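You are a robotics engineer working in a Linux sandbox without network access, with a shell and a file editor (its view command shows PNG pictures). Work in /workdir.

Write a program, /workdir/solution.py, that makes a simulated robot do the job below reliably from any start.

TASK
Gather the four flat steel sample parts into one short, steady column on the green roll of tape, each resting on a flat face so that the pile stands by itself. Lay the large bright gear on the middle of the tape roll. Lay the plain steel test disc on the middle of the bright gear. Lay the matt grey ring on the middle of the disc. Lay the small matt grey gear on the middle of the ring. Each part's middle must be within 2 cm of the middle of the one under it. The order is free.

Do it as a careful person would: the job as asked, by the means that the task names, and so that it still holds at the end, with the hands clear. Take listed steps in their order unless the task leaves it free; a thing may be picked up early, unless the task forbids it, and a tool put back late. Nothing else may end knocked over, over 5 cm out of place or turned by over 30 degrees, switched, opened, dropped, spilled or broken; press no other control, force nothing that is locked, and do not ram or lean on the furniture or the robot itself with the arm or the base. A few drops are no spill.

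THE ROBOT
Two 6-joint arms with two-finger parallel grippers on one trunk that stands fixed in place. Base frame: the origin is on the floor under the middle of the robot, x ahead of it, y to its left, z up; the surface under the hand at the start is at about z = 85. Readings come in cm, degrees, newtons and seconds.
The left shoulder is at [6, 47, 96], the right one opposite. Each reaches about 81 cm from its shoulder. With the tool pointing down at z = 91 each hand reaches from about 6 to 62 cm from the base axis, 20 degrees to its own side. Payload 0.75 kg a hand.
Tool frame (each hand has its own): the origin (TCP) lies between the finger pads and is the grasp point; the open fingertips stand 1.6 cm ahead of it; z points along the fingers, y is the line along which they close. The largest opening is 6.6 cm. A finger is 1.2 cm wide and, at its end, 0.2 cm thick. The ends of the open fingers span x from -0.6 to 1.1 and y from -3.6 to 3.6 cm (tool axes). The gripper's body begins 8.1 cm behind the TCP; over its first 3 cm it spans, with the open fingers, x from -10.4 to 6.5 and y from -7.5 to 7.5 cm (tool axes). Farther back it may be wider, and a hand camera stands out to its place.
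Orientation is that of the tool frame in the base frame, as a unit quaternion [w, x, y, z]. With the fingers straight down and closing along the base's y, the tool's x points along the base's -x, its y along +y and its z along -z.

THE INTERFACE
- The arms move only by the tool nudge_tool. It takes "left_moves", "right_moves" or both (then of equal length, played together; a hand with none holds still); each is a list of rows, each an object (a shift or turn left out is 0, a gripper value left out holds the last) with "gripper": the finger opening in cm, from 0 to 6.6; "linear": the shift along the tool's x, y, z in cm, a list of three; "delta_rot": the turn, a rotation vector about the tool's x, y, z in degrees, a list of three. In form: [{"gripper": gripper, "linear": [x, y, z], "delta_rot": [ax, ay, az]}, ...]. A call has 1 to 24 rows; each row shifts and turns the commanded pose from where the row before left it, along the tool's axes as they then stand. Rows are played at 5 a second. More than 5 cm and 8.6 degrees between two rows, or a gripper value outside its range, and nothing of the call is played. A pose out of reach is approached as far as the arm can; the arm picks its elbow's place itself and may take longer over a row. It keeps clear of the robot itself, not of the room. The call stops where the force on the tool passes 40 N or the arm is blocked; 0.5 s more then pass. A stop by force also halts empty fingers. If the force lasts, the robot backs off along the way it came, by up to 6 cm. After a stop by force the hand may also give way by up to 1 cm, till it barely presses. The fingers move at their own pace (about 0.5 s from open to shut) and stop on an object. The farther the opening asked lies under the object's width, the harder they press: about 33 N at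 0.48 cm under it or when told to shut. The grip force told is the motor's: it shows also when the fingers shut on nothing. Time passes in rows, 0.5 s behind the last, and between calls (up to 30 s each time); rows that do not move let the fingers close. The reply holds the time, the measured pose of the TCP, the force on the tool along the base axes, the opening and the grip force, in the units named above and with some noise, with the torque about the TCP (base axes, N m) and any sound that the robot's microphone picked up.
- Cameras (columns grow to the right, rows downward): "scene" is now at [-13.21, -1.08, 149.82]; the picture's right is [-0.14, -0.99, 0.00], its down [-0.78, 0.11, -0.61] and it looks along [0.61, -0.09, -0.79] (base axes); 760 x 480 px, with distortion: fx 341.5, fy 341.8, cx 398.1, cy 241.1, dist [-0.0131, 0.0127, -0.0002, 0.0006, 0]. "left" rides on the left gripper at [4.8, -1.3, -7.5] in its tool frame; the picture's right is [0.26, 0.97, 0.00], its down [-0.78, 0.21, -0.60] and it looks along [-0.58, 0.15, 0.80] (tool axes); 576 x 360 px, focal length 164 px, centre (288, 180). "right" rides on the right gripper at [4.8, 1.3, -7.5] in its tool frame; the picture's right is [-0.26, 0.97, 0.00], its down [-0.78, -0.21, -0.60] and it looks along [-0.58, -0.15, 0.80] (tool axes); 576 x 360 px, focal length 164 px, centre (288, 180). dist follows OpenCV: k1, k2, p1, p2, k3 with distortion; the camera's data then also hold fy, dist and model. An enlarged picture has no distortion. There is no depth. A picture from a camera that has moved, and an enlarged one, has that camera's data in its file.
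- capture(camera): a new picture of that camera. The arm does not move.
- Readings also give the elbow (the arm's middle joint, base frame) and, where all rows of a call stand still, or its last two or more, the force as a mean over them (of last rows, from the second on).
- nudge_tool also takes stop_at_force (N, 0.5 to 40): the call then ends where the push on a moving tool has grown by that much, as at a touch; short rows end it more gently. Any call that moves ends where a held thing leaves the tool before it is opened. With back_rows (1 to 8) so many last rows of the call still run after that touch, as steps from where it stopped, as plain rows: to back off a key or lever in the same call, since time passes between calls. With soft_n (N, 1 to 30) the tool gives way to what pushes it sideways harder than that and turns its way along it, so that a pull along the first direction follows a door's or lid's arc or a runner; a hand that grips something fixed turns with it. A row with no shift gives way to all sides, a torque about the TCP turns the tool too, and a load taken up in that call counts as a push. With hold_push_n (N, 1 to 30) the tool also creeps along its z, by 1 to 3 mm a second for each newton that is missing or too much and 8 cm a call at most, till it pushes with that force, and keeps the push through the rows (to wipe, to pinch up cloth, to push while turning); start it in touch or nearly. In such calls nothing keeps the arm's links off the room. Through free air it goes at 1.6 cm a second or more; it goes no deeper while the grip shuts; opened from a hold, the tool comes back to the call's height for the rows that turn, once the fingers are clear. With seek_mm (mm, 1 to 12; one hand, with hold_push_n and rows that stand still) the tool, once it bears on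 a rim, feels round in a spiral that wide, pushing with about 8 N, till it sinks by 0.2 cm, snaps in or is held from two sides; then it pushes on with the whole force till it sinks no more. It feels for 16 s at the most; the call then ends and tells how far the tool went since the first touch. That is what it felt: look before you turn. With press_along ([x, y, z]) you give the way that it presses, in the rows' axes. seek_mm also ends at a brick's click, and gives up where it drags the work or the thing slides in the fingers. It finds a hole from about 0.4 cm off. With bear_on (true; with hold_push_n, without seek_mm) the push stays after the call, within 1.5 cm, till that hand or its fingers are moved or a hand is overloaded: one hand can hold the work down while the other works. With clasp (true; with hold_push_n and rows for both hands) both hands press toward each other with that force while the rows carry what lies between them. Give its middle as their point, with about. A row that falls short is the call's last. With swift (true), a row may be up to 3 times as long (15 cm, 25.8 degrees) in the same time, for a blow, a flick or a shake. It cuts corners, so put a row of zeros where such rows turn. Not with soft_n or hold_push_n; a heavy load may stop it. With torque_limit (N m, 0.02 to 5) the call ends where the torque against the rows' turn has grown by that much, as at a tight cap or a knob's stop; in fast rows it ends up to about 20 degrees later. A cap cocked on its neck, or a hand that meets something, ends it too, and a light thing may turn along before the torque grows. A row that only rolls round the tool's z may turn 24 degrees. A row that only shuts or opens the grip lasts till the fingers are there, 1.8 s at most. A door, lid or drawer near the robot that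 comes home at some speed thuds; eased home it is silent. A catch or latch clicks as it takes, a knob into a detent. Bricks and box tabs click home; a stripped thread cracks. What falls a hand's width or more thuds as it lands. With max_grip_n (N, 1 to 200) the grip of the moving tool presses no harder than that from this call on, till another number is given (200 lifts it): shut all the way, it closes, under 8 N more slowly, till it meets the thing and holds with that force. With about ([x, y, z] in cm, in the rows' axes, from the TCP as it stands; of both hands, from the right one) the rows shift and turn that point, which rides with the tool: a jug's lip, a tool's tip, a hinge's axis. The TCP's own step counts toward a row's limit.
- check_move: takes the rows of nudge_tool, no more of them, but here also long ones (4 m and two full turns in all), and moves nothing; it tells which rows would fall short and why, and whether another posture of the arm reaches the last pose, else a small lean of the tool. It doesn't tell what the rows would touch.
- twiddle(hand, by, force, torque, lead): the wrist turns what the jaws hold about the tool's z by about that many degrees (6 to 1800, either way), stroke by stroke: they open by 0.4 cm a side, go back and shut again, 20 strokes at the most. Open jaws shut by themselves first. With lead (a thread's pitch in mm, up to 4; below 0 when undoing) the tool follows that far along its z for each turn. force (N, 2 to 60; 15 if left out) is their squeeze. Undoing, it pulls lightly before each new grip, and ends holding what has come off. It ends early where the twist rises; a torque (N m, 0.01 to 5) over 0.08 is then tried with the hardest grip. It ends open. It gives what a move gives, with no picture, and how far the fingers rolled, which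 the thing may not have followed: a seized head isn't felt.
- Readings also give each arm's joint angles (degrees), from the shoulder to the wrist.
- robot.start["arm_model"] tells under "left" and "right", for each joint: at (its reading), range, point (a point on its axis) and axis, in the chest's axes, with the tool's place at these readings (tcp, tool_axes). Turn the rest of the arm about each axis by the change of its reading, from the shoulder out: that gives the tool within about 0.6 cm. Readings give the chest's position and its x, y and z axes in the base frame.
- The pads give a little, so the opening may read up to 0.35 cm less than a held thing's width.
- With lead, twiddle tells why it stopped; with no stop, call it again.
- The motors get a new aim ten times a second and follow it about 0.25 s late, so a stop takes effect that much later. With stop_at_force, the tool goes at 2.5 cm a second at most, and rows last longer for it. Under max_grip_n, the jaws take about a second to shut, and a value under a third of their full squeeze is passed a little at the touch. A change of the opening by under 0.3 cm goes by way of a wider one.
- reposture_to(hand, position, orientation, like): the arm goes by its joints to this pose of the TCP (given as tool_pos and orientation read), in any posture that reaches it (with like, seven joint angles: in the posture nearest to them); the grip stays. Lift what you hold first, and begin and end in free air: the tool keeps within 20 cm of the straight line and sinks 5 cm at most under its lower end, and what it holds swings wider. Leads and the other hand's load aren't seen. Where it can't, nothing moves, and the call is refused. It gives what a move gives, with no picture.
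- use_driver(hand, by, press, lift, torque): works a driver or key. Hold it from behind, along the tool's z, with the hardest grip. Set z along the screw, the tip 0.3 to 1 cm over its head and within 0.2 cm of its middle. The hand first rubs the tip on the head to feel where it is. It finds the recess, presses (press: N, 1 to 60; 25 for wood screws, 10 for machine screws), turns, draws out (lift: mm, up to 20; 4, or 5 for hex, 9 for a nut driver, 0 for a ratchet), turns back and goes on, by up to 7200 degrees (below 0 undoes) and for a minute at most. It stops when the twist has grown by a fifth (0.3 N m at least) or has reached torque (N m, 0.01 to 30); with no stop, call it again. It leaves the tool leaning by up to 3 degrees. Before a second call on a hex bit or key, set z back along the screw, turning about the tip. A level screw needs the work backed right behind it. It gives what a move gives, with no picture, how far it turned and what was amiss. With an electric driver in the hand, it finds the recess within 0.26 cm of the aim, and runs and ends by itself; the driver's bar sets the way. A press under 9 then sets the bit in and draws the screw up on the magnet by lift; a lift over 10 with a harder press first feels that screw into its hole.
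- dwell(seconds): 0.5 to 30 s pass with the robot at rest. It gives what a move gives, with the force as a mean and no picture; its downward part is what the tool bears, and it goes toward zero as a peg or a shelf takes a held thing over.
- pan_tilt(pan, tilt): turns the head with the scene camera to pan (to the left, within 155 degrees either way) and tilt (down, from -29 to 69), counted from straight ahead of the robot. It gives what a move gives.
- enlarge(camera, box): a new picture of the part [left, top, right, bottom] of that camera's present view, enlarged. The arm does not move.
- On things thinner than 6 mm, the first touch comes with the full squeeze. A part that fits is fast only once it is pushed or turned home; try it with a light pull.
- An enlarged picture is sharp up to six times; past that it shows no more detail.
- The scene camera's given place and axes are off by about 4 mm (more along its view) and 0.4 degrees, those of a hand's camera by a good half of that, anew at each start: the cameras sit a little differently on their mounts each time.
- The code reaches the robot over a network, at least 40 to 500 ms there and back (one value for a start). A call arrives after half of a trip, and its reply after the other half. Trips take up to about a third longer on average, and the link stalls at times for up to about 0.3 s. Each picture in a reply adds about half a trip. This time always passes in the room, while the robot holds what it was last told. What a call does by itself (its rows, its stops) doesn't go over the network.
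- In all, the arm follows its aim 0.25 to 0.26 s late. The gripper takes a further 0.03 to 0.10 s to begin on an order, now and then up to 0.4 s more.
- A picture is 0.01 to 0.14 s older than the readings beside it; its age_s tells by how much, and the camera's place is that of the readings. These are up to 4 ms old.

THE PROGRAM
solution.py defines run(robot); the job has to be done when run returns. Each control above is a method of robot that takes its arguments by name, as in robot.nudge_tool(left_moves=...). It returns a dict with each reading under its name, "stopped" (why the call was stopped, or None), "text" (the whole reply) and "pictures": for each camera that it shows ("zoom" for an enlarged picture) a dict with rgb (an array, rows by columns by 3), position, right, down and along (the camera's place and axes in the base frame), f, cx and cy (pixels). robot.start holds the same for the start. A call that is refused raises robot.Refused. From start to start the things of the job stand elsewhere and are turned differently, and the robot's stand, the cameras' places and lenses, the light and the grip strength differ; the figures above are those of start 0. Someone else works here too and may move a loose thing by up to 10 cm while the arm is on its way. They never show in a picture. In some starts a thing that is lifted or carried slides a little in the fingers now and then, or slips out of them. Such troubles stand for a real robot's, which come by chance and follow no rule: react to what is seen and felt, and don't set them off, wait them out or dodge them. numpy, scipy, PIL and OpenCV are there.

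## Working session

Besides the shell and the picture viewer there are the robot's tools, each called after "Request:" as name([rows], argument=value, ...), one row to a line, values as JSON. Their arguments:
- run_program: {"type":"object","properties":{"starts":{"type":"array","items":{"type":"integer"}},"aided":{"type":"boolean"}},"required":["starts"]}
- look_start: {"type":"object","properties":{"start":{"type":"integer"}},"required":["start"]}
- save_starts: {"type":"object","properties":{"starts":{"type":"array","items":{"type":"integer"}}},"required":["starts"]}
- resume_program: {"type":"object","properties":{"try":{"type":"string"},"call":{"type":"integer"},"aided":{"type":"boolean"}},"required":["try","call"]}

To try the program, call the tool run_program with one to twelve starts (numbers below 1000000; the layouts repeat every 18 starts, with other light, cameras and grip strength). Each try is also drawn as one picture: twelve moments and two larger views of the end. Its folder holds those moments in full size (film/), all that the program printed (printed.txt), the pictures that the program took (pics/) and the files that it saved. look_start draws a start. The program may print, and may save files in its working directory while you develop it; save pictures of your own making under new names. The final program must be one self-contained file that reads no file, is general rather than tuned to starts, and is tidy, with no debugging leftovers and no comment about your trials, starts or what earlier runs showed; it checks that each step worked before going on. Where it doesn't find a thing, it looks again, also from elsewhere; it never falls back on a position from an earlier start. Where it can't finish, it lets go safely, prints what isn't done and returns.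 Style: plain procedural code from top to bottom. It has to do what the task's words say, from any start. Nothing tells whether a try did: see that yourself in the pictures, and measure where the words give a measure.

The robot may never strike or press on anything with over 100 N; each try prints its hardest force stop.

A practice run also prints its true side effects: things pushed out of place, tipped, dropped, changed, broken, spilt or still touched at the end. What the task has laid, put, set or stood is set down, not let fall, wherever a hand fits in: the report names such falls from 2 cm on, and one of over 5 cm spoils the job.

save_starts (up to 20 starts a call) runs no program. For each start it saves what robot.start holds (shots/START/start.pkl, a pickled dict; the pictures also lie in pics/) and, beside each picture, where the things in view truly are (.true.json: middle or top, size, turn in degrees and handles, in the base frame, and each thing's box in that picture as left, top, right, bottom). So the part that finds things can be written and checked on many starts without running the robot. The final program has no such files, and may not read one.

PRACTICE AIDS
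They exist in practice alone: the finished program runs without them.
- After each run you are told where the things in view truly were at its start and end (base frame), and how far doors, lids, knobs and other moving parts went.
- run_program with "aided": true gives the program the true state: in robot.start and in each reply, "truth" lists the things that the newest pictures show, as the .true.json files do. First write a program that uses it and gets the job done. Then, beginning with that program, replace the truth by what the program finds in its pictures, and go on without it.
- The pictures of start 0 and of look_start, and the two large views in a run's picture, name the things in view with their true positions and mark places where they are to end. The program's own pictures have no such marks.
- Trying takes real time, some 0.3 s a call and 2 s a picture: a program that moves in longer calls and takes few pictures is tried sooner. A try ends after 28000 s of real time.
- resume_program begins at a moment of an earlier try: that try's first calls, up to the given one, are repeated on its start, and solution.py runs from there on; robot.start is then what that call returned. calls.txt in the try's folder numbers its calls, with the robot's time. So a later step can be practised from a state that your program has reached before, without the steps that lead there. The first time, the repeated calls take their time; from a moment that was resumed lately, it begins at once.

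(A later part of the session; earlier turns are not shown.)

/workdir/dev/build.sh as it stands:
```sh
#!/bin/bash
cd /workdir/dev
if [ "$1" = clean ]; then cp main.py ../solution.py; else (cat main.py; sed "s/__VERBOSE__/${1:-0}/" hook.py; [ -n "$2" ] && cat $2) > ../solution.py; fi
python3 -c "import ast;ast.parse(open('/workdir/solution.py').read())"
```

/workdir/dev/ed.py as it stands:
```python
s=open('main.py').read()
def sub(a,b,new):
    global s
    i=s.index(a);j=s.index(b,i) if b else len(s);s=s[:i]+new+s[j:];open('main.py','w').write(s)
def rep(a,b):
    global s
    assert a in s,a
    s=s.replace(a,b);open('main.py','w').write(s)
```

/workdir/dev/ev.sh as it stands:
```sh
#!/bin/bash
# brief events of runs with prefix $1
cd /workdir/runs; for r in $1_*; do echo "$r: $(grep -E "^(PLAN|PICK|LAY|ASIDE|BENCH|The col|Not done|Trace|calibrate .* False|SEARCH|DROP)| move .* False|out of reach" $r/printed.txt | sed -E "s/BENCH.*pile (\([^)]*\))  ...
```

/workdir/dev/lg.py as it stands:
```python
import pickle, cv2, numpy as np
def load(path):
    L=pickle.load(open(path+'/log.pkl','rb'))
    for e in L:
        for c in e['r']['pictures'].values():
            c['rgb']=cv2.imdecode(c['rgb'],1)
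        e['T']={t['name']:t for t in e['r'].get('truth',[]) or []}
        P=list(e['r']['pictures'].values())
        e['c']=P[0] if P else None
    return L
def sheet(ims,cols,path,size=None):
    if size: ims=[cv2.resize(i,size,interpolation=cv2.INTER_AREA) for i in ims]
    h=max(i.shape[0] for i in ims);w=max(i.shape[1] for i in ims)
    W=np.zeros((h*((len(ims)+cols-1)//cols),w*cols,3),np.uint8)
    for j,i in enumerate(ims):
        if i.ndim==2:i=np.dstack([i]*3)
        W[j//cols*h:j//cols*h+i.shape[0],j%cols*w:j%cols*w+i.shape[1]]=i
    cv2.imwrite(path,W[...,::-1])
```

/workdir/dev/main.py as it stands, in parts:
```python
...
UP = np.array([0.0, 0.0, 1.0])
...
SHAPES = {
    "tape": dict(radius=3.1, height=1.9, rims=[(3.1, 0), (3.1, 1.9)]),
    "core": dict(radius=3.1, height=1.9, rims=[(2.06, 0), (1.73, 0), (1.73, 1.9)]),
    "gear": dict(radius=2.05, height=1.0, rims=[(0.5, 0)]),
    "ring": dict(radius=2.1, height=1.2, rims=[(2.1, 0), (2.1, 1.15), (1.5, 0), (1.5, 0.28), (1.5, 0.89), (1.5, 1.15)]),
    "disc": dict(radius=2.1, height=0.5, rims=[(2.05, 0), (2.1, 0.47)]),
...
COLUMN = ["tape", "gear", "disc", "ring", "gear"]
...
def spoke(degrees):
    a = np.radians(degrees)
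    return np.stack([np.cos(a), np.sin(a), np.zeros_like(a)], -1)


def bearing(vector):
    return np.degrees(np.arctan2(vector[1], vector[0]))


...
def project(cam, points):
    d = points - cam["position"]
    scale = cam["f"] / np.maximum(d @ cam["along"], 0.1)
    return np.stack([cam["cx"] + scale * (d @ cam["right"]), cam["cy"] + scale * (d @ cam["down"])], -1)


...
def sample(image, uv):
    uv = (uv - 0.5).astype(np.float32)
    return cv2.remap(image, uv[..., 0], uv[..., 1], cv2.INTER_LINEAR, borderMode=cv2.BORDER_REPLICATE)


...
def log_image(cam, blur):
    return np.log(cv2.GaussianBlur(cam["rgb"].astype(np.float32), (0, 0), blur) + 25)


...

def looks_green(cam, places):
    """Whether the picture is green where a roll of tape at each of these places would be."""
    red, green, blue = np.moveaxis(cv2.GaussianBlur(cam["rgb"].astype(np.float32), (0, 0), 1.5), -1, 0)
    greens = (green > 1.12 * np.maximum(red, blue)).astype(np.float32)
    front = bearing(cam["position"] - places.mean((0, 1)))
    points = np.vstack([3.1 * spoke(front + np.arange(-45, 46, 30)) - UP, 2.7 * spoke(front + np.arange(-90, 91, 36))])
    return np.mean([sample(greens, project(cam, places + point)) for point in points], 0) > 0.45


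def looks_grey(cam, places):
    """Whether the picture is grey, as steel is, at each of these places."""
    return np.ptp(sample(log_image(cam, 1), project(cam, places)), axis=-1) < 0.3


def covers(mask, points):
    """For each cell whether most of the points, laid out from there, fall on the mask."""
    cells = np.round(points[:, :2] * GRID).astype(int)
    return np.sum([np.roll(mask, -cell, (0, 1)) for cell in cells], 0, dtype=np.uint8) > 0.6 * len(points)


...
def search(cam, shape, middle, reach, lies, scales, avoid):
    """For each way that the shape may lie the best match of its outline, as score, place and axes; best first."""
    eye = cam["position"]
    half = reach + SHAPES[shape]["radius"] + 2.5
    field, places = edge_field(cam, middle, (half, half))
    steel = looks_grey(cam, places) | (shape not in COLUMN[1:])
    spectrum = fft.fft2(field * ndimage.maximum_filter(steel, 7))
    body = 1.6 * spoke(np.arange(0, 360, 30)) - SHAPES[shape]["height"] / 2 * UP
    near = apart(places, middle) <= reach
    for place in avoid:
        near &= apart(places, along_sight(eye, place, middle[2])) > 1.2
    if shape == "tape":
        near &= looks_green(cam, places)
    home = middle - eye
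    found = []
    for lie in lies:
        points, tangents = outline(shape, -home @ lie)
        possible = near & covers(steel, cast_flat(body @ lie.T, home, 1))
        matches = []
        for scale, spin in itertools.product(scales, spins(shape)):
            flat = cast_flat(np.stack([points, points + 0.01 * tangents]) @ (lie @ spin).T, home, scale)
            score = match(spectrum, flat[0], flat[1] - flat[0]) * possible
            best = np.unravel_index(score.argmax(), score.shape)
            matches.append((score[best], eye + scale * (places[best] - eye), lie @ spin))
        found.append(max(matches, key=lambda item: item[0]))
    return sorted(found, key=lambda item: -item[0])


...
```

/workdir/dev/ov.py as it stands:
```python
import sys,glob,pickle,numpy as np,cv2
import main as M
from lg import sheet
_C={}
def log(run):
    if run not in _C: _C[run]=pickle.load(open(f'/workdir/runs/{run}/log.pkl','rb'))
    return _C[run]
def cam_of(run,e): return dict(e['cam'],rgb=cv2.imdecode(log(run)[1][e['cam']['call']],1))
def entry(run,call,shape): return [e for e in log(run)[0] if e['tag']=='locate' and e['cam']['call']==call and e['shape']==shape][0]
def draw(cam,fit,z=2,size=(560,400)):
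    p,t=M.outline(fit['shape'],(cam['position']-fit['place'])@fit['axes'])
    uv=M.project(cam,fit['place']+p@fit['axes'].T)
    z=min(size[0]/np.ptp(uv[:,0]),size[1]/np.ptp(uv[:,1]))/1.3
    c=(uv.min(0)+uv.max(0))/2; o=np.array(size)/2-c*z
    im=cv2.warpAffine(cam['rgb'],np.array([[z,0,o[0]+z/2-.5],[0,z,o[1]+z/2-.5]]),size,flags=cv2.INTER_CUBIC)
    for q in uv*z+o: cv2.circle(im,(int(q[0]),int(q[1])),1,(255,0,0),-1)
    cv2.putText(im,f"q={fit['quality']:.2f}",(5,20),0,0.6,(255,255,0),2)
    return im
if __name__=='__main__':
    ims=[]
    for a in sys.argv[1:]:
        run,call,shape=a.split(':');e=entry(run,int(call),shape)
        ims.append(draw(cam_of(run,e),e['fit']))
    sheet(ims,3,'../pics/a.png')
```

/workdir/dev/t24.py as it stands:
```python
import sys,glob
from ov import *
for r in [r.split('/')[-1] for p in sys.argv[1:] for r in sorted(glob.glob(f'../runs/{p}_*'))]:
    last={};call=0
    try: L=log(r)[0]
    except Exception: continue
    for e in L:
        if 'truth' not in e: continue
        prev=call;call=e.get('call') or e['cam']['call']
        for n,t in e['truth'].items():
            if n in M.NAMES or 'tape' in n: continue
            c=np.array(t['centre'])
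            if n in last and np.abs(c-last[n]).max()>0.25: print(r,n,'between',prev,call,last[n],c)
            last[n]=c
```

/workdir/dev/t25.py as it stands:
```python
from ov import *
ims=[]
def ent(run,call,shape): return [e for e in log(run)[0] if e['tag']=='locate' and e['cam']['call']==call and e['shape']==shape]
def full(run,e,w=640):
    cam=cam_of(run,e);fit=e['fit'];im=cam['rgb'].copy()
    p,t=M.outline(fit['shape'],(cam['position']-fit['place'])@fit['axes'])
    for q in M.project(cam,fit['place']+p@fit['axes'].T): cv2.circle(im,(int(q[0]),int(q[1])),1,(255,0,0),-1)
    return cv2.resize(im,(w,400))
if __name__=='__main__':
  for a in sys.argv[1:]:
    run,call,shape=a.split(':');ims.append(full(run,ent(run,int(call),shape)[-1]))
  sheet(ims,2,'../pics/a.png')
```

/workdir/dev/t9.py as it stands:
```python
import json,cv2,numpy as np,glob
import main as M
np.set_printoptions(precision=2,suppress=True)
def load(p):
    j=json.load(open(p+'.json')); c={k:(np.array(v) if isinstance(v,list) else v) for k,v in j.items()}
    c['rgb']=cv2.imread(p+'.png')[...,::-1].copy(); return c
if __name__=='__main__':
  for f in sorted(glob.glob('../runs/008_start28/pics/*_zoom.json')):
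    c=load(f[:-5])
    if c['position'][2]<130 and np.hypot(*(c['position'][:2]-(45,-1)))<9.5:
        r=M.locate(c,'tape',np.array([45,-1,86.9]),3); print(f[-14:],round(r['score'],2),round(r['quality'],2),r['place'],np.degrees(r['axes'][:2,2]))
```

```bash
cd /workdir/dev; cat > t29.py <<'EOF'
# how colourful are the bodies of true parts?
import glob,sys,os
from ov import *
from ov import _C
from multiprocessing import Pool
np.set_printoptions(precision=2,suppress=True,linewidth=200)
def job(r):
    cv2.setNumThreads(1);out=[]
    for e in log(r)[0]:
        if e['tag']=='locate' and e['shape']!='core' and e['fit']['quality']>0.55 and e['fit'].get('score',1)>0.5:
            c=cam_of(r,e);f=e['fit']
            body=1.6*M.spoke(np.arange(0,360,30))-M.SHAPES[e['shape']]['height']/2*M.UP
            if e['shape']=='tape': body=3.1*M.spoke(M.bearing(c['position']-f['place'])+np.arange(-55,56,10))-M.UP
            uv=M.project(c,f['place']+body@f['axes'].T)
            v=np.sort(np.ptp(M.sample(M.log_image(c,1),uv[None]),axis=-1)[0])
            out.append((e['shape']+(' hand' if c['position'][2]<130 else ' head'),v[7],r,c['call']))
    _C.clear();return out
R=[r.split('/')[-1] for p in sys.argv[1:] for r in sorted(glob.glob(f'../runs/{p}_*')) if os.path.exists(r+'/log.pkl')]
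O=sum(Pool(2).map(job,R,1),[])
print(len(R),'runs')
for k in sorted({o[0] for o in O}):
    A=[o for o in O if o[0]==k];print(k,len(A),np.percentile([o[1] for o in A],[0,1,50,90,99,100]),[(o[2],o[3]) for o in sorted(A,key=lambda o:-o[1])[:3]])
EOF
time python3 t29.py 006 007 009 012 013 014 029; (time python3 bench2.py) 2>&1 | tail -50 | cut -c1-150
```

```text
47 runs
disc hand 522 [0.   0.01 0.09 0.17 0.27 0.28] [('009_start28', 42), ('013_start28', 73), ('013_start28', 69)]
disc head 164 [0.01 0.02 0.12 0.16 0.19 0.37] [('006_start11', 8), ('012_start25', 151), ('014_start31', 50)]
gear hand 938 [0.03 0.04 0.13 0.18 0.29 0.45] [('014_start40', 91), ('014_start40', 95), ('014_start40', 93)]
gear head 1000 [0.02 0.04 0.12 0.17 0.2  0.21] [('012_start25', 32), ('014_start31', 24), ('014_start31', 24)]
ring hand 422 [0.03 0.03 0.15 0.19 0.43 0.43] [('014_start40', 67), ('014_start40', 69), ('014_start40', 78)]
ring head 476 [0.05 0.05 0.13 0.18 0.21 0.4 ] [('029_start64', 278), ('029_start68', 260), ('029_start60', 163)]
tape hand 555 [0.26 0.33 0.43 0.48 0.53 0.55] [('013_start28', 137), ('013_start28', 137), ('013_start28', 137)]
tape head 1217 [0.31 0.46 0.51 0.53 0.54 0.55] [('006_start7', 8), ('007_start19', 69), ('014_start40', 112)]
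loose bright gear    30 [0.65 0.69 0.81 0.87 0.88] ('006_start17', 5) ('007_start20', 23)
loose matt gear      122 [0.6  0.63 0.72 0.8  0.82] ('006_start13', 5) ('006_start14', 46)
loose matt ring      102 [0.78 0.81 0.89 0.92 0.93] ('007_start23', 5) ('006_start17', 5)
loose q bright gear  30 [0.61 0.66 0.76 0.82 0.82] ('006_start13', 5) ('006_start7', 5)
loose q matt gear    122 [0.58 0.65 0.74 0.79 0.79] ('006_start13', 31) ('006_start7', 29)
loose q matt ring    102 [0.51 0.57 0.66 0.73 0.75] ('006_start15', 18) ('006_start14', 5)
loose q test disc    68 [0.36 0.45 0.57 0.7  0.75] ('006_start13', 5) ('006_start11', 5)
loose test disc      68 [0.84 0.85 0.94 0.96 0.96] ('007_start25', 19) ('007_start27', 63)
n tape               139 [ 5.  7. 20. 27. 33.] ('006_start7', 18) ('007_start18', 30)
pile0 opt0           36 [1.42 1.53 1.76 1.87 1.89] ('006_start11', 5) ('006_start12', 5)
pile0 opt1           36 [-0.01 -0.01  0.06  0.11  0.13] ('006_start12', 5) ('007_start18', 25)
pile0 opt2           36 [0.01 0.03 0.07 0.11 0.13] ('007_start20', 23) ('007_start26', 5)
pile0 opt3           36 [-0.03 -0.02  0.03  0.06  0.07] ('007_start20', 23) ('006_start7', 5)
pile0 opt4           36 [-0.02  0.    0.04  0.1   0.1 ] ('007_start20', 5) ('006_start15', 5)
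pile1 opt0           38 [0.34 0.37 0.58 0.75 1.21] ('006_start11', 19) ('007_start22', 15)
pile1 opt1           38 [1.38 1.42 1.57 1.65 1.68] ('006_start15', 18) ('007_start24', 18)
pile1 opt2           38 [0.11 0.44 0.61 0.7  0.77] ('007_start22', 15) ('006_start13', 17)
pile1 opt3           38 [0.17 0.25 0.3  0.38 0.39] ('007_start22', 15) ('007_start26', 25)
pile1 opt4           38 [0.09 0.79 0.99 1.17 1.23] ('007_start22', 15) ('006_start13', 17)
pile2 opt0           28 [0.39 0.42 0.61 0.76 0.76] ('006_start12', 32) ('007_start22', 49)
pile2 opt1           28 [0.09 0.17 0.3  0.38 0.59] ('009_start28', 41) ('006_start7', 29)
pile2 opt2           28 [1.19 1.19 1.27 1.39 1.42] ('006_start16', 45) ('007_start22', 59)
pile2 opt3           28 [0.38 0.4  0.49 0.54 0.55] ('006_start7', 29) ('007_start24', 75)
pile2 opt4           28 [0.03 0.05 0.11 0.18 0.41] ('007_start21', 53) ('006_start7', 29)
pile3 opt0           20 [0.4  0.42 0.59 0.75 0.77] ('006_start12', 46) ('006_start8', 70)
pile3 opt1           20 [0.19 0.19 0.26 0.39 0.45] ('007_start24', 108) ('007_start22', 72)
pile3 opt2           20 [0.67 0.7  0.88 1.12 1.17] ('006_start7', 55) ('006_start15', 46)
pile3 opt3           20 [1.29 1.29 1.46 1.53 1.55] ('006_start15', 46) ('007_start22', 72)
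pile3 opt4           20 [0.06 0.06 0.12 0.21 0.22] ('006_start17', 68) ('006_start7', 44)
pile4 opt0           17 [0.45 0.46 0.54 0.78 0.83] ('007_start21', 83) ('007_start22', 85)
pile4 opt1           17 [0.61 0.74 0.92 1.04 1.06] ('006_start16', 73) ('006_start10', 60)
pile4 opt2           17 [0.68 0.69 0.79 0.94 1.04] ('009_start28', 67) ('006_start15', 59)
pile4 opt3           17 [0.48 0.48 0.53 0.66 0.67] ('007_start21', 83) ('009_start28', 67)
pile4 opt4           17 [1.21 1.26 1.44 1.53 1.53] ('006_start15', 59) ('006_start7', 69)
spurious             139 [0. 0. 0. 1. 1.] ('006_start10', 20) ('009_start28', 5)
tape false           139 [0.21 0.29 0.32 0.35 0.37] ('007_start25', 14) ('006_start12', 32)
tape true            139 [0.53 0.59 0.76 0.84 0.87] ('006_start11', 63) ('006_start14', 5)
tape zoom            139 [0.48 0.54 0.71 0.8  0.82] ('006_start11', 63) ('007_start22', 28)

real	3m56.119s
user	7m19.999s
sys	0m13.170s
real	0m23.356s
user	0m37.828s
sys	0m4.768s
```

```bash
cd /workdir/dev; python3 t25.py 014_start40:91:gear 014_start40:67:ring 013_start28:73:disc 013_start28:137:tape
```

```text
(no output)
```

View /workdir/pics/a.png

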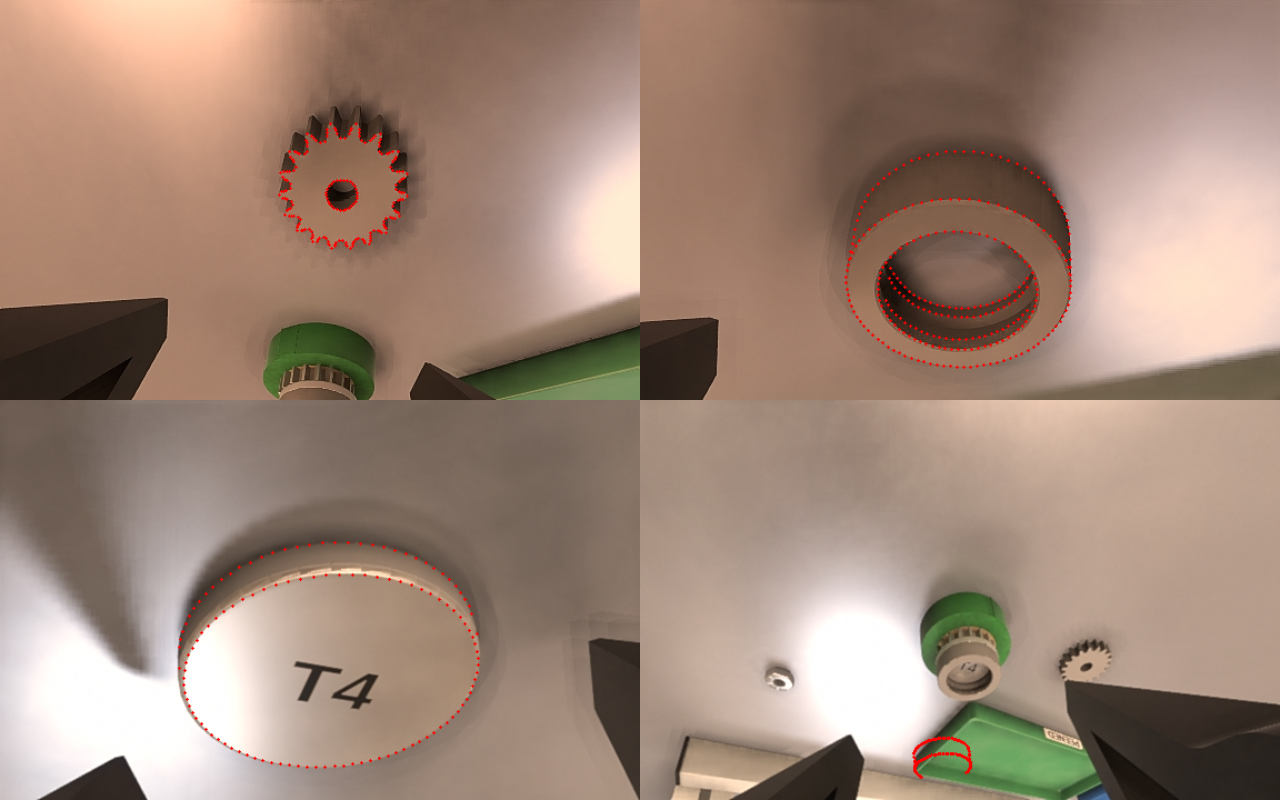

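```bash
cd /workdir/dev; cat > e12.py <<'EOF'
from ed import *
sub('def looks_green(', 'def covers(', '''def greens(cam):
    red, green, blue = np.moveaxis(cv2.GaussianBlur(cam["rgb"].astype(np.float32), (0, 0), 1.5), -1, 0)
    return (green > 1.12 * np.maximum(red, blue)).astype(np.float32)


def looks_green(cam, places):
    """Whether the picture is green where a roll of tape at each of these places would be."""
    front, mask = bearing(cam["position"] - places.mean((0, 1))), greens(cam)
    points = np.vstack([3.1 * spoke(front + np.arange(-45, 46, 30)) - UP, 2.7 * spoke(front + np.arange(-90, 91, 36))])
    return np.mean([sample(mask, project(cam, places + point)) for point in points], 0) > 0.45


''')
rep('''    steel = looks_grey(cam, places) | (shape not in COLUMN[1:])
    spectrum = fft.fft2(field * ndimage.maximum_filter(steel, 7))
''','''    # A steel part is sought only where the picture is not green.
    allowed = (sample(greens(cam), project(cam, places)) < 0.5) | (shape not in COLUMN[1:])
    spectrum = fft.fft2(field * ndimage.maximum_filter(allowed, 7))
''')
rep("covers(steel,","covers(allowed,")
EOF
python3 e12.py; sed -i "s/v=np.sort(np.ptp(M.sample(M.log_image(c,1),uv\[None\]),axis=-1)\[0\])/p=M.sample(cv2.GaussianBlur(c['rgb'].astype(np.float32),(0,0),1.5),uv[None])[0];v=np.sort(p[:,1]\/np.maximum(p[:,0],p[:,2]))/" t29.py; python3 t29.py 006 007 009 012 013 014 029; cat > t30.py <<'EOF'
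# colour cast of all cameras in all saved or run starts
import glob,cv2,numpy as np,re
np.set_printoptions(precision=2,suppress=True,linewidth=200)
R={}
for f in glob.glob('../shots/*/pics/*.png')+glob.glob('../runs/*/pics/000_*.png'):
    s=int(re.search(r'(?:shots/|start)(\d+)',f).group(1));cam=f.split('_')[-1][:-4]
    if (s,cam) in R: continue
    p=cv2.imread(f)[::4,::4,::-1].reshape(-1,3).astype(float)+1;p=p[(p.max(1)<240)&(p.min(1)>40)]
    R[s,cam]=(np.median(p[:,1]/np.maximum(p[:,0],p[:,2])),np.median(p[:,0]/p[:,2]),np.median(p[:,1]))
print(len(R));print(np.percentile(list(R.values()),[0,1,10,50,90,99,100],axis=0).T)
for k in range(3):
    o=sorted(R,key=lambda x:R[x][k]);print(k,o[:4],o[-4:])
EOF
python3 t30.py
```

```text
47 runs
disc hand 522 [0.86 0.9  0.98 1.   1.01 1.02] [('006_start11', 39), ('006_start11', 47), ('006_start11', 45)]
disc head 164 [0.9  0.91 0.95 1.   1.02 1.02] [('007_start23', 20), ('007_start23', 47), ('007_start23', 8)]
gear hand 938 [0.74 0.86 0.95 0.99 1.01 1.03] [('006_start11', 27), ('006_start11', 25), ('006_start11', 29)]
gear head 1000 [0.89 0.89 0.94 0.99 1.01 1.02] [('007_start23', 49), ('013_start24', 85), ('006_start11', 37)]
ring hand 422 [0.73 0.74 0.93 0.97 1.02 1.04] [('006_start11', 72), ('006_start11', 74), ('006_start11', 70)]
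ring head 476 [0.89 0.9  0.94 0.99 1.01 1.62] [('029_start60', 163), ('029_start68', 260), ('029_start64', 278)]
tape hand 555 [1.21 1.3  1.69 1.78 1.88 2.  ] [('029_start68', 284), ('029_start64', 302), ('029_start64', 75)]
tape head 1217 [1.24 1.75 1.88 1.99 2.02 2.03] [('014_start37', 173), ('014_start37', 173), ('014_start37', 173)]
390
[[  0.77   0.87   0.91   0.94   0.97   0.99   1.  ]
 [  0.89   0.99   1.06   1.13   1.2    1.29   1.55]
 [ 84.    87.    96.   124.   139.   153.11 164.  ]]
0 [(40, 'left'), (47, 'right'), (28, 'right'), (144, 'right')] [(119, 'left'), (117, 'left'), (23, 'scene'), (37, 'left')]
1 [(139, 'scene'), (20, 'left'), (11, 'right'), (37, 'left')] [(144, 'right'), (47, 'right'), (28, 'right'), (40, 'left')]
2 [(10, 'scene'), (34, 'scene'), (23, 'scene'), (101, 'scene')] [(38, 'left'), (143, 'right'), (120, 'right'), (46, 'right')]
```

```bash
cd /workdir/dev; ./build.sh 0 far.py
```

```text
(no output)
```

Request:
run_program(starts=[40,62,64,68], aided=true)

```text
start 40: the program ran to its end; ended at 1429 s after 734 calls; force stops 0; side effects: none; picture: runs/030_start40/film.png
truly, at the start (base frame, cm): bright gear middle [28.8, -15.1, 85.5], turned 175.0 degrees; insulating tape middle [45.0, -1.0, 85.9], turned -90.0 degrees; test disc middle [28.7, 1.0, 85.2], turned 169.0 degrees; matt ring middle [43.4, 20.9, 85.6], turned 141.0 degrees; matt gear middle [37.5, 6.3, 85.5], turned 165.0 degrees; nut middle [55.0, -11.0, 85.4], turned -90.0 degrees; finished parts tray middle [56.3, 16.0, 86.1], turned -90.0 degrees; test disc tray middle [58.5, -36.0, 85.9], turned -90.0 degrees; raw parts tray middle [56.5, 45.0, 86.1], turned -90.0 degrees
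truly, at the end (base frame, cm): bright gear middle [44.5, -2.2, 87.4], turned 58.0 degrees; insulating tape middle [44.6, -2.4, 85.9], turned -73.0 degrees; test disc middle [44.4, -2.2, 88.1], turned 131.0 degrees; matt ring middle [44.4, -2.2, 89.0], turned -155.0 degrees; matt gear middle [49.9, -1.3, 85.5], turned 172.0 degrees; raw parts tray middle [56.5, 45.0, 86.1], turned -90.0 degrees; test disc tray middle [58.5, -36.0, 85.9], turned -90.0 degrees; reject tray middle [58.0, -60.0, 86.5], turned -90.0 degrees; nail brush middle [55.0, 67.0, 86.7], turned -10.0 degrees; finished parts tray middle [56.3, 16.0, 86.1], turned -90.0 degrees; rubber stamp middle [58.0, -75.0, 88.9], turned -82.0 degrees; nut middle [55.0, -11.0, 85.4], turned -90.0 degrees; zero count button middle [78.4, -43.5, 92.5], slid to -0.0 (shut 0.0, open 0.4); cell lamp switch middle [78.2, -50.5, 92.7], turned to 90.0 degrees (shut 0.0, open 90.0); stop button middle [78.4, -36.5, 92.5], slid to -0.0 (shut 0.0, open 0.4); reset button middle [78.4, -57.5, 92.5], slid to -0.0 (shut 0.0, open 0.4)
truly, parts that move: pressure knob turns from 0 (shut) to 320 (open) degrees: 240 at the start, 240 to 240 on the way, 240 at the end; zero count button slides from 0 (shut) to 4 (open) mm: -0 at the start, -0 to -0 on the way, -0 at the end; cell lamp switch turns from 0 (shut) to 90 (open) degrees: 90 at the start, 90 to 90 on the way, 90 at the end; stop button slides from 0 (shut) to 4 (open) mm: -0 at the start, -0 to -0 on the way, -0 at the end; reset button slides from 0 (shut) to 4 (open) mm: -0 at the start, -0 to -0 on the way, -0 at the end; start button slides from 0 (shut) to 4 (open) mm: -0 at the start, -0 to -0 on the way, -0 at the end; top tool cabinet drawer slides from 0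 (shut) to 375 (open) mm: 0 at the start, 0 to 0 on the way, 0 at the end; main switch turns from 0 (shut) to 90 (open) degrees: 90 at the start, 90 to 90 on the way, 90 at the end
                                                                                                                                                                                                                                                                                                                                                                                                                                                                                                                                                                                                                                                                                                                                                                                                                                                                                                                                                                                                                                                                                                                                                                                                                                                                                                                                                                                                                                                                                                                                                                                                                                                                                                                                                                                                                                                                                                                                                                                                                                                                                                                                                                                                                                                                                                           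                                                                                                                                                                                                                                                                                       .

start 62: the program ran to its end; ended at 713 s after 416 calls; force stops 0; side effects: none; picture: runs/030_start62/film.png
truly, at the start (base frame, cm): bright gear middle [36.8, -30.2, 85.5], turned 179.0 degrees; insulating tape middle [45.0, -1.0, 85.9], turned -90.0 degrees; test disc middle [34.7, -2.7, 85.2], turned 3.0 degrees; matt ring middle [28.9, 6.0, 85.6], turned -93.0 degrees; matt gear middle [31.5, 16.1, 85.5], turned -179.0 degrees; nut middle [55.0, -11.0, 85.4], turned -90.0 degrees; finished parts tray middle [56.3, 16.0, 86.1], turned -90.0 degrees; test disc tray middle [58.5, -36.0, 85.9], turned -90.0 degrees
truly, at the end (base frame, cm): bright gear middle [43.7, -0.2, 87.4], turned 158.0 degrees; insulating tape middle [44.7, -0.7, 85.9], turned -89.0 degrees; test disc middle [44.4, -0.9, 88.1], turned -52.0 degrees; matt ring middle [49.3, -3.1, 85.6], turned -101.0 degrees; matt gear middle [31.5, 16.1, 85.5], turned -179.0 degrees; raw parts tray middle [56.5, 45.0, 86.1], turned -90.0 degrees; test disc tray middle [58.5, -36.0, 85.9], turned -90.0 degrees; reject tray middle [58.0, -60.0, 86.5], turned -90.0 degrees; nail brush middle [55.0, 67.0, 86.7], turned -10.0 degrees; finished parts tray middle [56.3, 16.0, 86.1], turned -90.0 degrees; rubber stamp middle [58.0, -75.0, 88.9], turned -82.0 degrees; nut middle [55.0, -11.0, 85.4], turned -90.0 degrees; zero count button middle [78.3, -43.5, 92.5], slid to -0.0 (shut 0.0, open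 0.4); cell lamp switch middle [78.2, -50.5, 92.7], turned to 90.0 degrees (shut 0.0, open 90.0); stop button middle [78.3, -36.5, 92.5], slid to -0.0 (shut 0.0, open 0.4); start button middle [78.3, -29.5, 92.5], slid to -0.0 (shut 0.0, open 0.4)
truly, parts that move: pressure knob turns from 0 (shut) to 320 (open) degrees: 240 at the start, 240 to 240 on the way, 240 at the end; zero count button slides from 0 (shut) to 4 (open) mm: -0 at the start, -0 to -0 on the way, -0 at the end; cell lamp switch turns from 0 (shut) to 90 (open) degrees: 90 at the start, 90 to 90 on the way, 90 at the end; stop button slides from 0 (shut) to 4 (open) mm: -0 at the start, -0 to -0 on the way, -0 at the end; start button slides from 0 (shut) to 4 (open) mm: -0 at the start, -0 to -0 on the way, -0 at the end; reset button slides from 0 (shut) to 4 (open) mm: -0 at the start, -0 to -0 on the way, -0 at the end; top tool cabinet drawer slides from 0 (shut) to 375 (open) mm: 0 at the start, 0 to 0 on the way, 0 at the end; main switch turns from 0 (shut) to 90 (open) degrees: 90 at the start, 90 to 90 on the way, 90 at the end
                                                                                                                                                                                                                                                                                                                                                                                                                                                                                                                                                                                                                                                                                                                                                                                                                                                                                                                                                                                                                                                                                                                                                                                                                                                                                                                    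                                                                                                                                                                                                                                                                                                                                                                                                                                                                                                                                                                                                                                                                                                                                                                                                                                                                                                                                                                                                                                                                                                                                                                                                                                                                              .

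start 64: the program ran to its end; ended at 374 s after 233 calls; force stops 0; side effects: none; picture: runs/030_start64/film.png
truly, at the start (base frame, cm): bright gear middle [42.5, -8.8, 85.5], turned -140.0 degrees; insulating tape middle [45.0, -1.0, 85.9], turned -90.0 degrees; test disc middle [30.4, -12.9, 85.2], turned 107.0 degrees; matt ring middle [33.7, 26.5, 85.6], turned 109.0 degrees; matt gear middle [42.3, 9.2, 85.5], turned -42.0 degrees; finished parts tray middle [56.3, 16.0, 86.1], turned -90.0 degrees; nut middle [55.0, -11.0, 85.4], turned -90.0 degrees; raw parts tray middle [56.5, 45.0, 86.1], turned -90.0 degrees
truly, at the end (base frame, cm): bright gear middle [44.9, -0.9, 87.4], turned -176.0 degrees; insulating tape middle [44.9, -1.0, 85.9], turned -91.0 degrees; test disc middle [48.9, -4.2, 85.2], turned 93.0 degrees; matt ring middle [33.7, 26.5, 85.6], turned 109.0 degrees; matt gear middle [42.3, 9.2, 85.5], turned -42.0 degrees; raw parts tray middle [56.5, 45.0, 86.1], turned -90.0 degrees; test disc tray middle [58.5, -36.0, 85.9], turned -90.0 degrees; reject tray middle [58.0, -60.0, 86.5], turned -90.0 degrees; nail brush middle [55.0, 67.0, 86.7], turned -10.0 degrees; finished parts tray middle [56.3, 16.0, 86.1], turned -90.0 degrees; rubber stamp middle [58.0, -75.0, 88.9], turned -82.0 degrees; nut middle [55.0, -11.0, 85.4], turned -90.0 degrees; zero count button middle [78.4, -43.5, 92.5], slid to -0.0 (shut 0.0, open 0.4); cell lamp switch middle [78.2, -50.5, 92.7], turned to 90.0 degrees (shut 0.0, open 90.0); stop button middle [78.4, -36.5, 92.5], slid to -0.0 (shut 0.0, open 0.4); reset button middle [78.4, -57.5, 92.5], slid to -0.0 (shut 0.0, open 0.4)
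truly, parts that move: pressure knob turns from 0 (shut) to 320 (open) degrees: 240 at the start, 240 to 240 on the way, 240 at the end; zero count button slides from 0 (shut) to 4 (open) mm: -0 at the start, -0 to -0 on the way, -0 at the end; cell lamp switch turns from 0 (shut) to 90 (open) degrees: 90 at the start, 90 to 90 on the way, 90 at the end; stop button slides from 0 (shut) to 4 (open) mm: -0 at the start, -0 to -0 on the way, -0 at the end; start button slides from 0 (shut) to 4 (open) mm: -0 at the start, -0 to -0 on the way, -0 at the end; reset button slides from 0 (shut) to 4 (open) mm: -0 at the start, -0 to -0 on the way, -0 at the end; main switch turns from 0 (shut) to 90 (open) degrees: 90 at the start, 90 to 90 on the way, 90 at the end; top tool cabinet drawer slides from 0 (shut) to 375 (open) mm: 0 at the start, 0 to 0 on the way, 0 at the end
                                                                                                                                                                                                                                                                                                                                                                                                                                                                                                                                                                                                                                                                                                                                                                                                                                                                                                                                                                                                                                                                                                                                                                                                                                                                                                                                                                                                                                                                                                                                                                            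                                                                                                                                                                                                                                                                                                                                                                                                                                                                                                                                                                                                                                                                                                                                                                                                                                                                                                                                                                                                                      .

start 68: the program ran to its end; ended at 371 s after 220 calls; force stops 0; side effects: none; picture: runs/030_start68/film.png
truly, at the start (base frame, cm): bright gear middle [42.7, -10.2, 85.5], turned 38.0 degrees; insulating tape middle [45.0, -1.0, 85.9], turned -90.0 degrees; test disc middle [27.5, -15.8, 85.2], turned 163.0 degrees; matt ring middle [44.3, 16.9, 85.6], turned 162.0 degrees; matt gear middle [42.0, 6.6, 85.5], turned 58.0 degrees; nut middle [55.0, -11.0, 85.4], turned -90.0 degrees; finished parts tray middle [56.3, 16.0, 86.1], turned -90.0 degrees; test disc tray middle [58.5, -36.0, 85.9], turned -90.0 degrees
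truly, at the end (base frame, cm): bright gear middle [48.9, -3.9, 85.5], turned 17.0 degrees; insulating tape middle [44.7, -0.7, 85.9], turned -88.0 degrees; test disc middle [27.5, -15.8, 85.2], turned 163.0 degrees; matt ring middle [44.3, 16.9, 85.6], turned 162.0 degrees; matt gear middle [42.0, 6.6, 85.5], turned 58.0 degrees; raw parts tray middle [56.5, 45.0, 86.1], turned -90.0 degrees; test disc tray middle [58.5, -36.0, 85.9], turned -90.0 degrees; reject tray middle [58.0, -60.0, 86.5], turned -90.0 degrees; nail brush middle [55.0, 67.0, 86.7], turned -10.0 degrees; finished parts tray middle [56.3, 16.0, 86.1], turned -90.0 degrees; rubber stamp middle [58.0, -75.0, 88.9], turned -82.0 degrees; zero count button middle [78.4, -43.5, 92.5], slid to -0.0 (shut 0.0, open 0.4); nut middle [55.0, -11.0, 85.4], turned -90.0 degrees; cell lamp switch middle [78.2, -50.5, 92.7], turned to 90.0 degrees (shut 0.0, open 90.0); stop button middle [78.4, -36.5, 92.5], slid to -0.0 (shut 0.0, open 0.4); reset button middle [78.4, -57.5, 92.5], slid to -0.0 (shut 0.0, open 0.4)
truly, parts that move: zero count button slides from 0 (shut) to 4 (open) mm: -0 at the start, -0 to -0 on the way, -0 at the end; stop button slides from 0 (shut) to 4 (open) mm: -0 at the start, -0 to -0 on the way, -0 at the end; reset button slides from 0 (shut) to 4 (open) mm: -0 at the start, -0 to -0 on the way, -0 at the end; start button slides from 0 (shut) to 4 (open) mm: -0 at the start, -0 to -0 on the way, -0 at the end; amplitude dial turns from 0 (shut) to 90 (open) degrees: 90 at the start, 90 to 90 on the way, 90 at the end; cell lamp switch turns from 0 (shut) to 90 (open) degrees: 90 at the start, 90 to 90 on the way, 90 at the end; pressure knob turns from 0 (shut) to 320 (open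) degrees: 240 at the start, 240 to 240 on the way, 240 at the end; main switch turns from 0 (shut) to 90 (open) degrees: 90 at the start, 90 to 90 on the way, 90 at the end
                                                                                                                                                                                                                                                                                                                                                                                                                                                                                                                                                                                                                                                                                                                                                                                                                                                                                                                                                                                                                                                                                                                                                                                                                                                                                                                                                                                                                                                                                                                                                                                                                                                                                                                                                                                                                                                                                                                                                                                                                                                                                                                                                                                                                                                                                                                  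                                                                                                                                                                                                                                                                                .
```

```bash
cd /workdir/dev; P=$(ls ../runs | tail -1 | cut -c1-3); ./ev.sh $P; python3 t24.py $P
```

```text
030_start40: | [] m=1.48 gear right room 11.07 PICK None | [] m=1.48 gear right room 16.74 pick DROP on rim gear 3.7 43 | [] m=1.48 SEARCH close 5.6 None SEARCH close 9 [49.0 2.8 87.3] 59 1.58 gear right swing -10 lean 40 room 0.76 pick ASIDE [30.8 14.3 86.3] | [] m=1.48 gear left swing -30 lean 28 room 3.81 pick laid | [1] m=1.69 disc right room 5.09 pick DROP on rim disc 4.6 -52 | [1] m=1.50 gear right room 0.39 pick laid | [1] m=1.50 disc right swing 60 lean 42 room 1.25 pick laid | [1 2] m=1.29 ring left room 2.09 pick DROP on rim ring 4.4 14 | [1 2] m=1.37 disc right swing 30 lean 28 room 1.58 pick laid | [1 2] m=1.46 SEARCH close 5.6 [49.0 0.3 87.1] 31 1.12 SEARCH close 9 None ring right swing -30 lean 40 room 0.2 pick ASIDE [43.9 -28.1 86.1] | [1 2] m=1.35 ring right swing 30 lean 28 room 5.54 pick laid | [1 2 3] m=1.34 gear left room 5.9 pick DROP on rim gear 4.5 10 | [1 2 3] m=1.30 ring right swing -30 lean 28 room 2.4 pick laid | [1] m=1.17 gear left swing 40 lean 30 room 1.21 pick laid | [1] m=1.49 gear right swing 30 lean 32 room 0.58 pick LAY False ASIDE [35.8 -17.1 86.1] | [2] m=1.41 disc right swing -30 lean 32 room 0.48 pick ASIDE [44.7 -21.9 85.0] | [] m=1.46 gear right swing -30 lean 28 room 5.3 pick laid | [1] m=1.70 disc right room 5.71 pick laid | [1 2] m=1.41 SEARCH close 5.6 [49.9 -3.4 86.7] 16 1.29 SEARCH close 9 [49.9 -3.4 86.7] 16 1.3 ring right swing -30 lean 30 room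 0.12 pick ASIDE [43.8 -24.2 85.6] | [1 2] m=1.38 ring right room 6.71 pick laid | [1 2 3] m=1.32 SEARCH close 5.6 [49.3 -1.1 86.0] 0 0.93 SEARCH close 9 [49.3 -1.1 86.0] 0 0.93 gear right swing -30 lean 32 room 0.23 PICK None | [1 2 3] m=1.33 SEARCH hand [49.4 -0.9 86.0] 0 1.44 gear right swing -30 lean 40 room 0.1 PICK None | [1 2 3] m=1.33 SEARCH hand [49.4 -1.1 86.0] 0 1.13 gear right swing -30 lean 38 room -0.0 PICK None | [1 2 3] m=1.32 SEARCH close 5.6 [49.3 -1.1 86.0] 0 0.94 SEARCH close 9 [49.3 -1.1 86.0] 0 0.93 gear right swing -30 lean 32 room 0.23 PICK None | [1 2 3] m=1.32 SEARCH hand [49.4 -0.9 86.0] 0 1.43 gear right swing -30 lean 40 room 0.1 PICK None | [1 2 3] m=1.33 SEARCH hand [49.4 -1.1 86.0] 0 1.17 gear right swing -30 lean 38 room -0.0 PICK None | [1 2 3] m=1.33 SEARCH close 5.6 [49.3 -1.1 86.0] 0 0.92 SEARCH close 9 [49.3 -1.1 86.0] 0 0.92 gear right swing -30 lean 32 room 0.23 PICK None | [1 2 3] m=1.33 SEARCH hand [49.4 -0.9 86.0] 0 1.45 gear right swing -30 lean 40 room 0.1 PICK None | [1 2 3] m=1.32 SEARCH hand [49.4 -1.1 86.0] 0 1.13 gear right swing -30 lean 32 room 0.16 PICK None | [1 2 3] m=1.33 SEARCH close 5.6 [49.3 -1.1 86.0] 0 0.92 SEARCH close 9 [49.3 -1.1 86.0] 0 0.93 gear right swing -30 lean 32 room 0.23 PICK None | [1 2 3] m=1.33 SEARCH hand [49.4 -0.9 86.0] 0 1.48 gear right swing -30 lean 40 room 0.1 PICK None | [1 2 3] m=1.33 SEARCH hand [49.5 -1.1 86.0] 0 1.17 Not done; still to be laid on the column: matt gear 
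030_start62: | [] m=1.42 gear right room 13.52 pick DROP on rim gear 3.8 -58 | [] m=1.41 SEARCH close 5.6 [46.8 -5.0 86.9] 32 1.34 SEARCH close 9 [46.8 -5.0 86.9] 32 1.18 gear left swing -10 lean 40 room 0.37 pick ASIDE [30.6 -13.9 85.8] | [] m=1.37 gear right swing 30 lean 28 room 8.26 pick laid | [1] m=1.59 disc right room 3.58 pick DROP on rim disc 4.5 -18 | [1] m=1.59 SEARCH close 5.6 [48.4 -2.6 86.5] 30 1.25 SEARCH close 9 None disc left swing 30 lean 42 room 0.36 pick ASIDE [31.0 -13.9 85.7] | [1] m=1.58 disc right swing 30 lean 28 room 11.18 pick laid | [1 2] m=1.19 ring right room 6.52 pick DROP on rim ring 4.6 -25 | [1 2] m=1.19 disc left swing -30 lean 28 room 1.54 pick laid | [1 2] m=1.29 SEARCH close 5.6 [48.3 -3.2 86.2] 0 1.15 SEARCH close 9 [48.3 -3.2 86.2] 0 1.18 ring left swing 20 lean 40 room 0.24 PICK None | [1 2] m=1.28 SEARCH hand [48.5 -3.1 86.2] 0 1.2 ring left swing 20 lean 32 room 0.57 PICK None | [1 2] m=1.29 SEARCH hand [48.5 -3.0 86.2] 0 1.36 ring left swing 20 lean 32 room 0.58 PICK None | [1 2] m=1.30 SEARCH close 5.6 [48.3 -3.2 86.2] 0 1.15 SEARCH close 9 [48.3 -3.2 86.2] 0 1.18 ring left swing 20 lean 40 room 0.24 PICK None | [1 2] m=1.29 SEARCH hand [48.5 -3.1 86.2] 0 1.1 ring left swing 20 lean 32 room 0.59 PICK None | [1 2] m=1.29 SEARCH hand [48.5 -3.0 86.2] 0 1.36 ring left swing 20 lean 32 room 0.57 PICK None | [1 2] m=1.31 SEARCH close 5.6 [48.3 -3.2 86.2] 0 1.15 SEARCH close 9 [48.3 -3.2 86.2] 0 1.19 ring left swing 20 lean 40 room 0.24 PICK None | [1 2] m=1.30 SEARCH hand [48.5 -3.1 86.2] 0 1.12 ring left swing 20 lean 32 room 0.58 PICK None | [1 2] m=1.31 SEARCH hand [48.5 -3.0 86.2] 0 1.38 ring left swing 20 lean 32 room 0.58 PICK None | [1 2] m=1.29 SEARCH close 5.6 [48.3 -3.2 86.2] 0 1.15 SEARCH close 9 [48.3 -3.2 86.2] 0 1.19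 ring left swing 20 lean 40 room 0.24 PICK None | [1 2] m=1.29 SEARCH hand [48.5 -3.1 86.2] 0 1.09 ring left swing 20 lean 32 room 0.58 PICK None | [1 2] m=1.31 SEARCH hand [48.5 -3.0 86.2] 0 1.37 Not done; still to be laid on the column: matt ring matt gear 
030_start64: | [] m=1.80 gear right room 3.05 pick DROP on rim gear 3.5 -27 STOP | [] m=1.21 SEARCH close 5.6 [45.1 -2.2 86.0] 0 0.99 SEARCH close 9 [45.1 -2.2 86.0] 0 0.99 gear right swing 40 lean 28 room -0.02 pick laid | [1] m=1.42 disc right room 14.14 PICK None | [1] m=1.42 disc right room 12.84 pick DROP on rim disc 4.4 -40 | [1] m=1.42 SEARCH close 1 None disc left swing 10 lean 40 room 0.1 PICK None | [1] m=1.42 SEARCH close 1 None disc left swing 0 lean 40 room 0.14 PICK None | [1] m=1.42 SEARCH close 1 None disc left swing 0 lean 40 room 0.13 PICK None | [1] m=1.42 SEARCH close 1 None disc left swing 0 lean 40 room 0.13 PICK None | [1] m=1.42 SEARCH close 1 None disc left swing 10 lean 40 room 0.1 PICK None | [1] m=1.42 SEARCH close 1 None disc left swing 0 lean 40 room 0.13 PICK None | [1] m=1.41 SEARCH close 1 None disc left swing 0 lean 40 room 0.14 PICK None | [1] m=1.41 SEARCH close 1 None disc left swing 0 lean 40 room 0.14 PICK None | [1] m=1.41 SEARCH close 1 None disc left swing 10 lean 40 room 0.1 PICK None | [1] m=1.42 SEARCH close 1 None disc left swing 0 lean 40 room 0.14 PICK None | [1] m=1.42 SEARCH close 1 None Not done; still to be laid on the column: test disc matt ring matt gear 
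030_start68: | [] m=1.82 gear right room 3.98 pick DROP on rim gear 4.4 -31 STOP | [1] m=1.55 gear right room 0.58 pick DROP on rim gear 4.5 -41 | [] m=1.83 gear left swing 10 lean 42 room 0.18 PICK None | [] m=1.83 gear left swing 10 lean 42 room 0.18 PICK None | [] m=1.83 gear left swing 10 lean 42 room 0.18 PICK None | [] m=1.83 gear left swing 10 lean 42 room 0.18 PICK None | [] m=1.83 gear left swing 10 lean 42 room 0.18 PICK None | [] m=1.83 gear left swing 10 lean 42 room 0.18 PICK None | [] m=1.83 gear left swing 10 lean 42 room 0.18 PICK None | [] m=1.83 gear left swing 10 lean 42 room 0.18 PICK None | [] m=1.83 gear left swing 10 lean 42 room 0.18 PICK None | [] m=1.83 gear left swing 10 lean 42 room 0.18 PICK None | [] m=1.83 Not done; still to be laid on the column: bright gear test disc matt ring matt gear 
```

```bash
cd /workdir/dev; for s in 40 62 64 68; do echo == $s; grep -B9 "^PICK None" ../runs/030_start$s/printed.txt | tail -10 | sed -n '/^PLAN/,$p' | cut -c1-125; done; grep -B9 "^PICK None" ../runs/030_start68/printed.txt | tail -10 | cut -c1-125;  grep -E "stopped|out of reach" ../runs/030_*/printed.txt | cut -c1-260
```

```text
== 40
PLAN gear ('right', 'swing', -30, 'lean', 40, 'room', 0.1)
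  #718 move right True to [49.4  -0.91 91.6 ] err [-0.01  0.07  0.03] rot [ 0.1 -0.1 -0.2] elbow 66 w=6.6
  #719 fit gear s=0.54 q=0.60 at [49.85 -0.93 86.3 ] d=[ 0.45 -0.01  0.3 ] tilt=[0.63 0.61] 
  #720 move right True to [49.85 -0.93 88.15] err [-0.25  0.27 -0.05] rot [-0.1  0.1  0.5] elbow 68 w=6.6
  #721 fit gear s=0.13 q=0.22 at [49.7  -0.18 85.88] d=[-0.16  0.74 -0.41] tilt=[4.36 9.83] 
PICK None
== 62
PLAN ring ('left', 'swing', 20, 'lean', 32, 'room', 0.58)
  #398 move left True to [48.46 -3.09 91.6 ] err [-0.1  -0.1   0.14] rot [-0.2  0.2 -0.5] elbow 49 w=6.59
  #399 fit ring s=0.65 q=0.57 at [49.18 -3.78 86.41] d=[ 0.71 -0.69  0.21] tilt=[-1.42  0.7 ] 
  #400 move left True to [49.18 -3.78 88.26] err [-0.43 -0.51  0.66] rot [-0.6 -0.3 -0.7] elbow 48 w=6.59
  #401 fit ring s=0.62 q=0.59 at [49.07 -3.82 86.46] d=[-0.1  -0.04  0.05] tilt=[-1.11  0.79] 
  #402 move left True to [49.03 -3.78 86.81] err [-0.6  -0.21 -0.33] rot [ 0.5  0.7 -0.8] elbow 52 w=6.59
  #403 fit ring s=0.27 q=0.27 at [49.09 -3.92 86.45] d=[ 0.06 -0.14 -0.01] tilt=[ 0.55 -0.99] 
PICK None
== 64
PLAN disc ('left', 'swing', 0, 'lean', 40, 'room', 0.14)
  #221 move left True to [49.22 -3.47 91.6 ] err [ 0.07 -0.4  -0.13] rot [-0.1 -0.  -0.1] elbow 61 w=6.58
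  #222 fit disc s=0.53 q=0.51 at [48.97 -3.86 85.39] d=[-0.25 -0.39 -0.11] tilt=[1.99 0.25] 
  #223 move left True to [48.97 -3.86 87.49] err [-0.11 -0.05  0.33] rot [-0.3 -0.1  0. ] elbow 66 w=6.58
  #224 fit disc s=0.38 q=0.42 at [48.85 -3.74 85.41] d=[-0.12  0.12  0.02] tilt=[-0.36  0.16] 
PICK None
== 68
PLAN gear ('left', 'swing', 10, 'lean', 42, 'room', 0.18)
  #204 move left True to [49.27 -3.89 91.6 ] err [ 0.02 -0.05 -0.06] rot [-0.1 -0.  -0.1] elbow 64 w=6.59
  #205 fit gear s=0.64 q=0.47 at [48.58 -3.8  86.4 ] d=[-0.7  0.1  0.4] tilt=[ 0.33 -0.38] 
  #206 move left True to [48.58 -3.8  88.25] err [-0.11  0.11 -0.23] rot [ 0.2  0.1 -0. ] elbow 69 w=6.59
  #207 fit gear s=0.52 q=0.54 at [48.62 -3.88 86.32] d=[ 0.04 -0.08 -0.08] tilt=[ 0.23 -0.37] 
  #208 move left True to [48.63 -3.89 86.67] err [-0.27 -0.1   0.01] rot [-0.1  0.  -0.5] elbow 69 w=6.59
  #209 fit gear s=0.44 q=0.54 at [48.63 -3.87 86.32] d=[0.   0.02 0.  ] tilt=[-0.23  0.4 ] 
  #210 move left True to [48.63 -3.87 85.57] err [-0.28 -0.02 -0.11] rot [ 0.1  0.2 -0. ] elbow 70 w=6.59
  #211 fit gear s=0.18 q=0.29 at [48.22 -3.29 86.61] d=[-0.41  0.58  0.29] tilt=[ 6.81 -7.59] 
PICK None
PLAN gear ('left', 'swing', 10, 'lean', 42, 'room', 0.18)
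  #204 move left True to [49.27 -3.89 91.6 ] err [ 0.02 -0.05 -0.06] rot [-0.1 -0.  -0.1] elbow 64 w=6.59
  #205 fit gear s=0.64 q=0.47 at [48.58 -3.8  86.4 ] d=[-0.7  0.1  0.4] tilt=[ 0.33 -0.38] 
  #206 move left True to [48.58 -3.8  88.25] err [-0.11  0.11 -0.23] rot [ 0.2  0.1 -0. ] elbow 69 w=6.59
  #207 fit gear s=0.52 q=0.54 at [48.62 -3.88 86.32] d=[ 0.04 -0.08 -0.08] tilt=[ 0.23 -0.37] 
  #208 move left True to [48.63 -3.89 86.67] err [-0.27 -0.1   0.01] rot [-0.1  0.  -0.5] elbow 69 w=6.59
  #209 fit gear s=0.44 q=0.54 at [48.63 -3.87 86.32] d=[0.   0.02 0.  ] tilt=[-0.23  0.4 ] 
  #210 move left True to [48.63 -3.87 85.57] err [-0.28 -0.02 -0.11] rot [ 0.1  0.2 -0. ] elbow 70 w=6.59
  #211 fit gear s=0.18 q=0.29 at [48.22 -3.29 86.61] d=[-0.41  0.58  0.29] tilt=[ 6.81 -7.59] 
PICK None
../runs/030_start64/printed.txt:  #21 t=32.2 right w=0.0 g=24.7 F=[0.0, -0.8, 0.4] ['stopped in row 14 (right hand): the held thing left the tool; the commanded pose is now the measured one']
../runs/030_start68/printed.txt:  #21 t=35.6 right w=0.0 g=25.8 F=[-5.2, -5.6, -2.1] ['stopped in row 14 (right hand): the held thing left the tool; the commanded pose is now the measured one']
```

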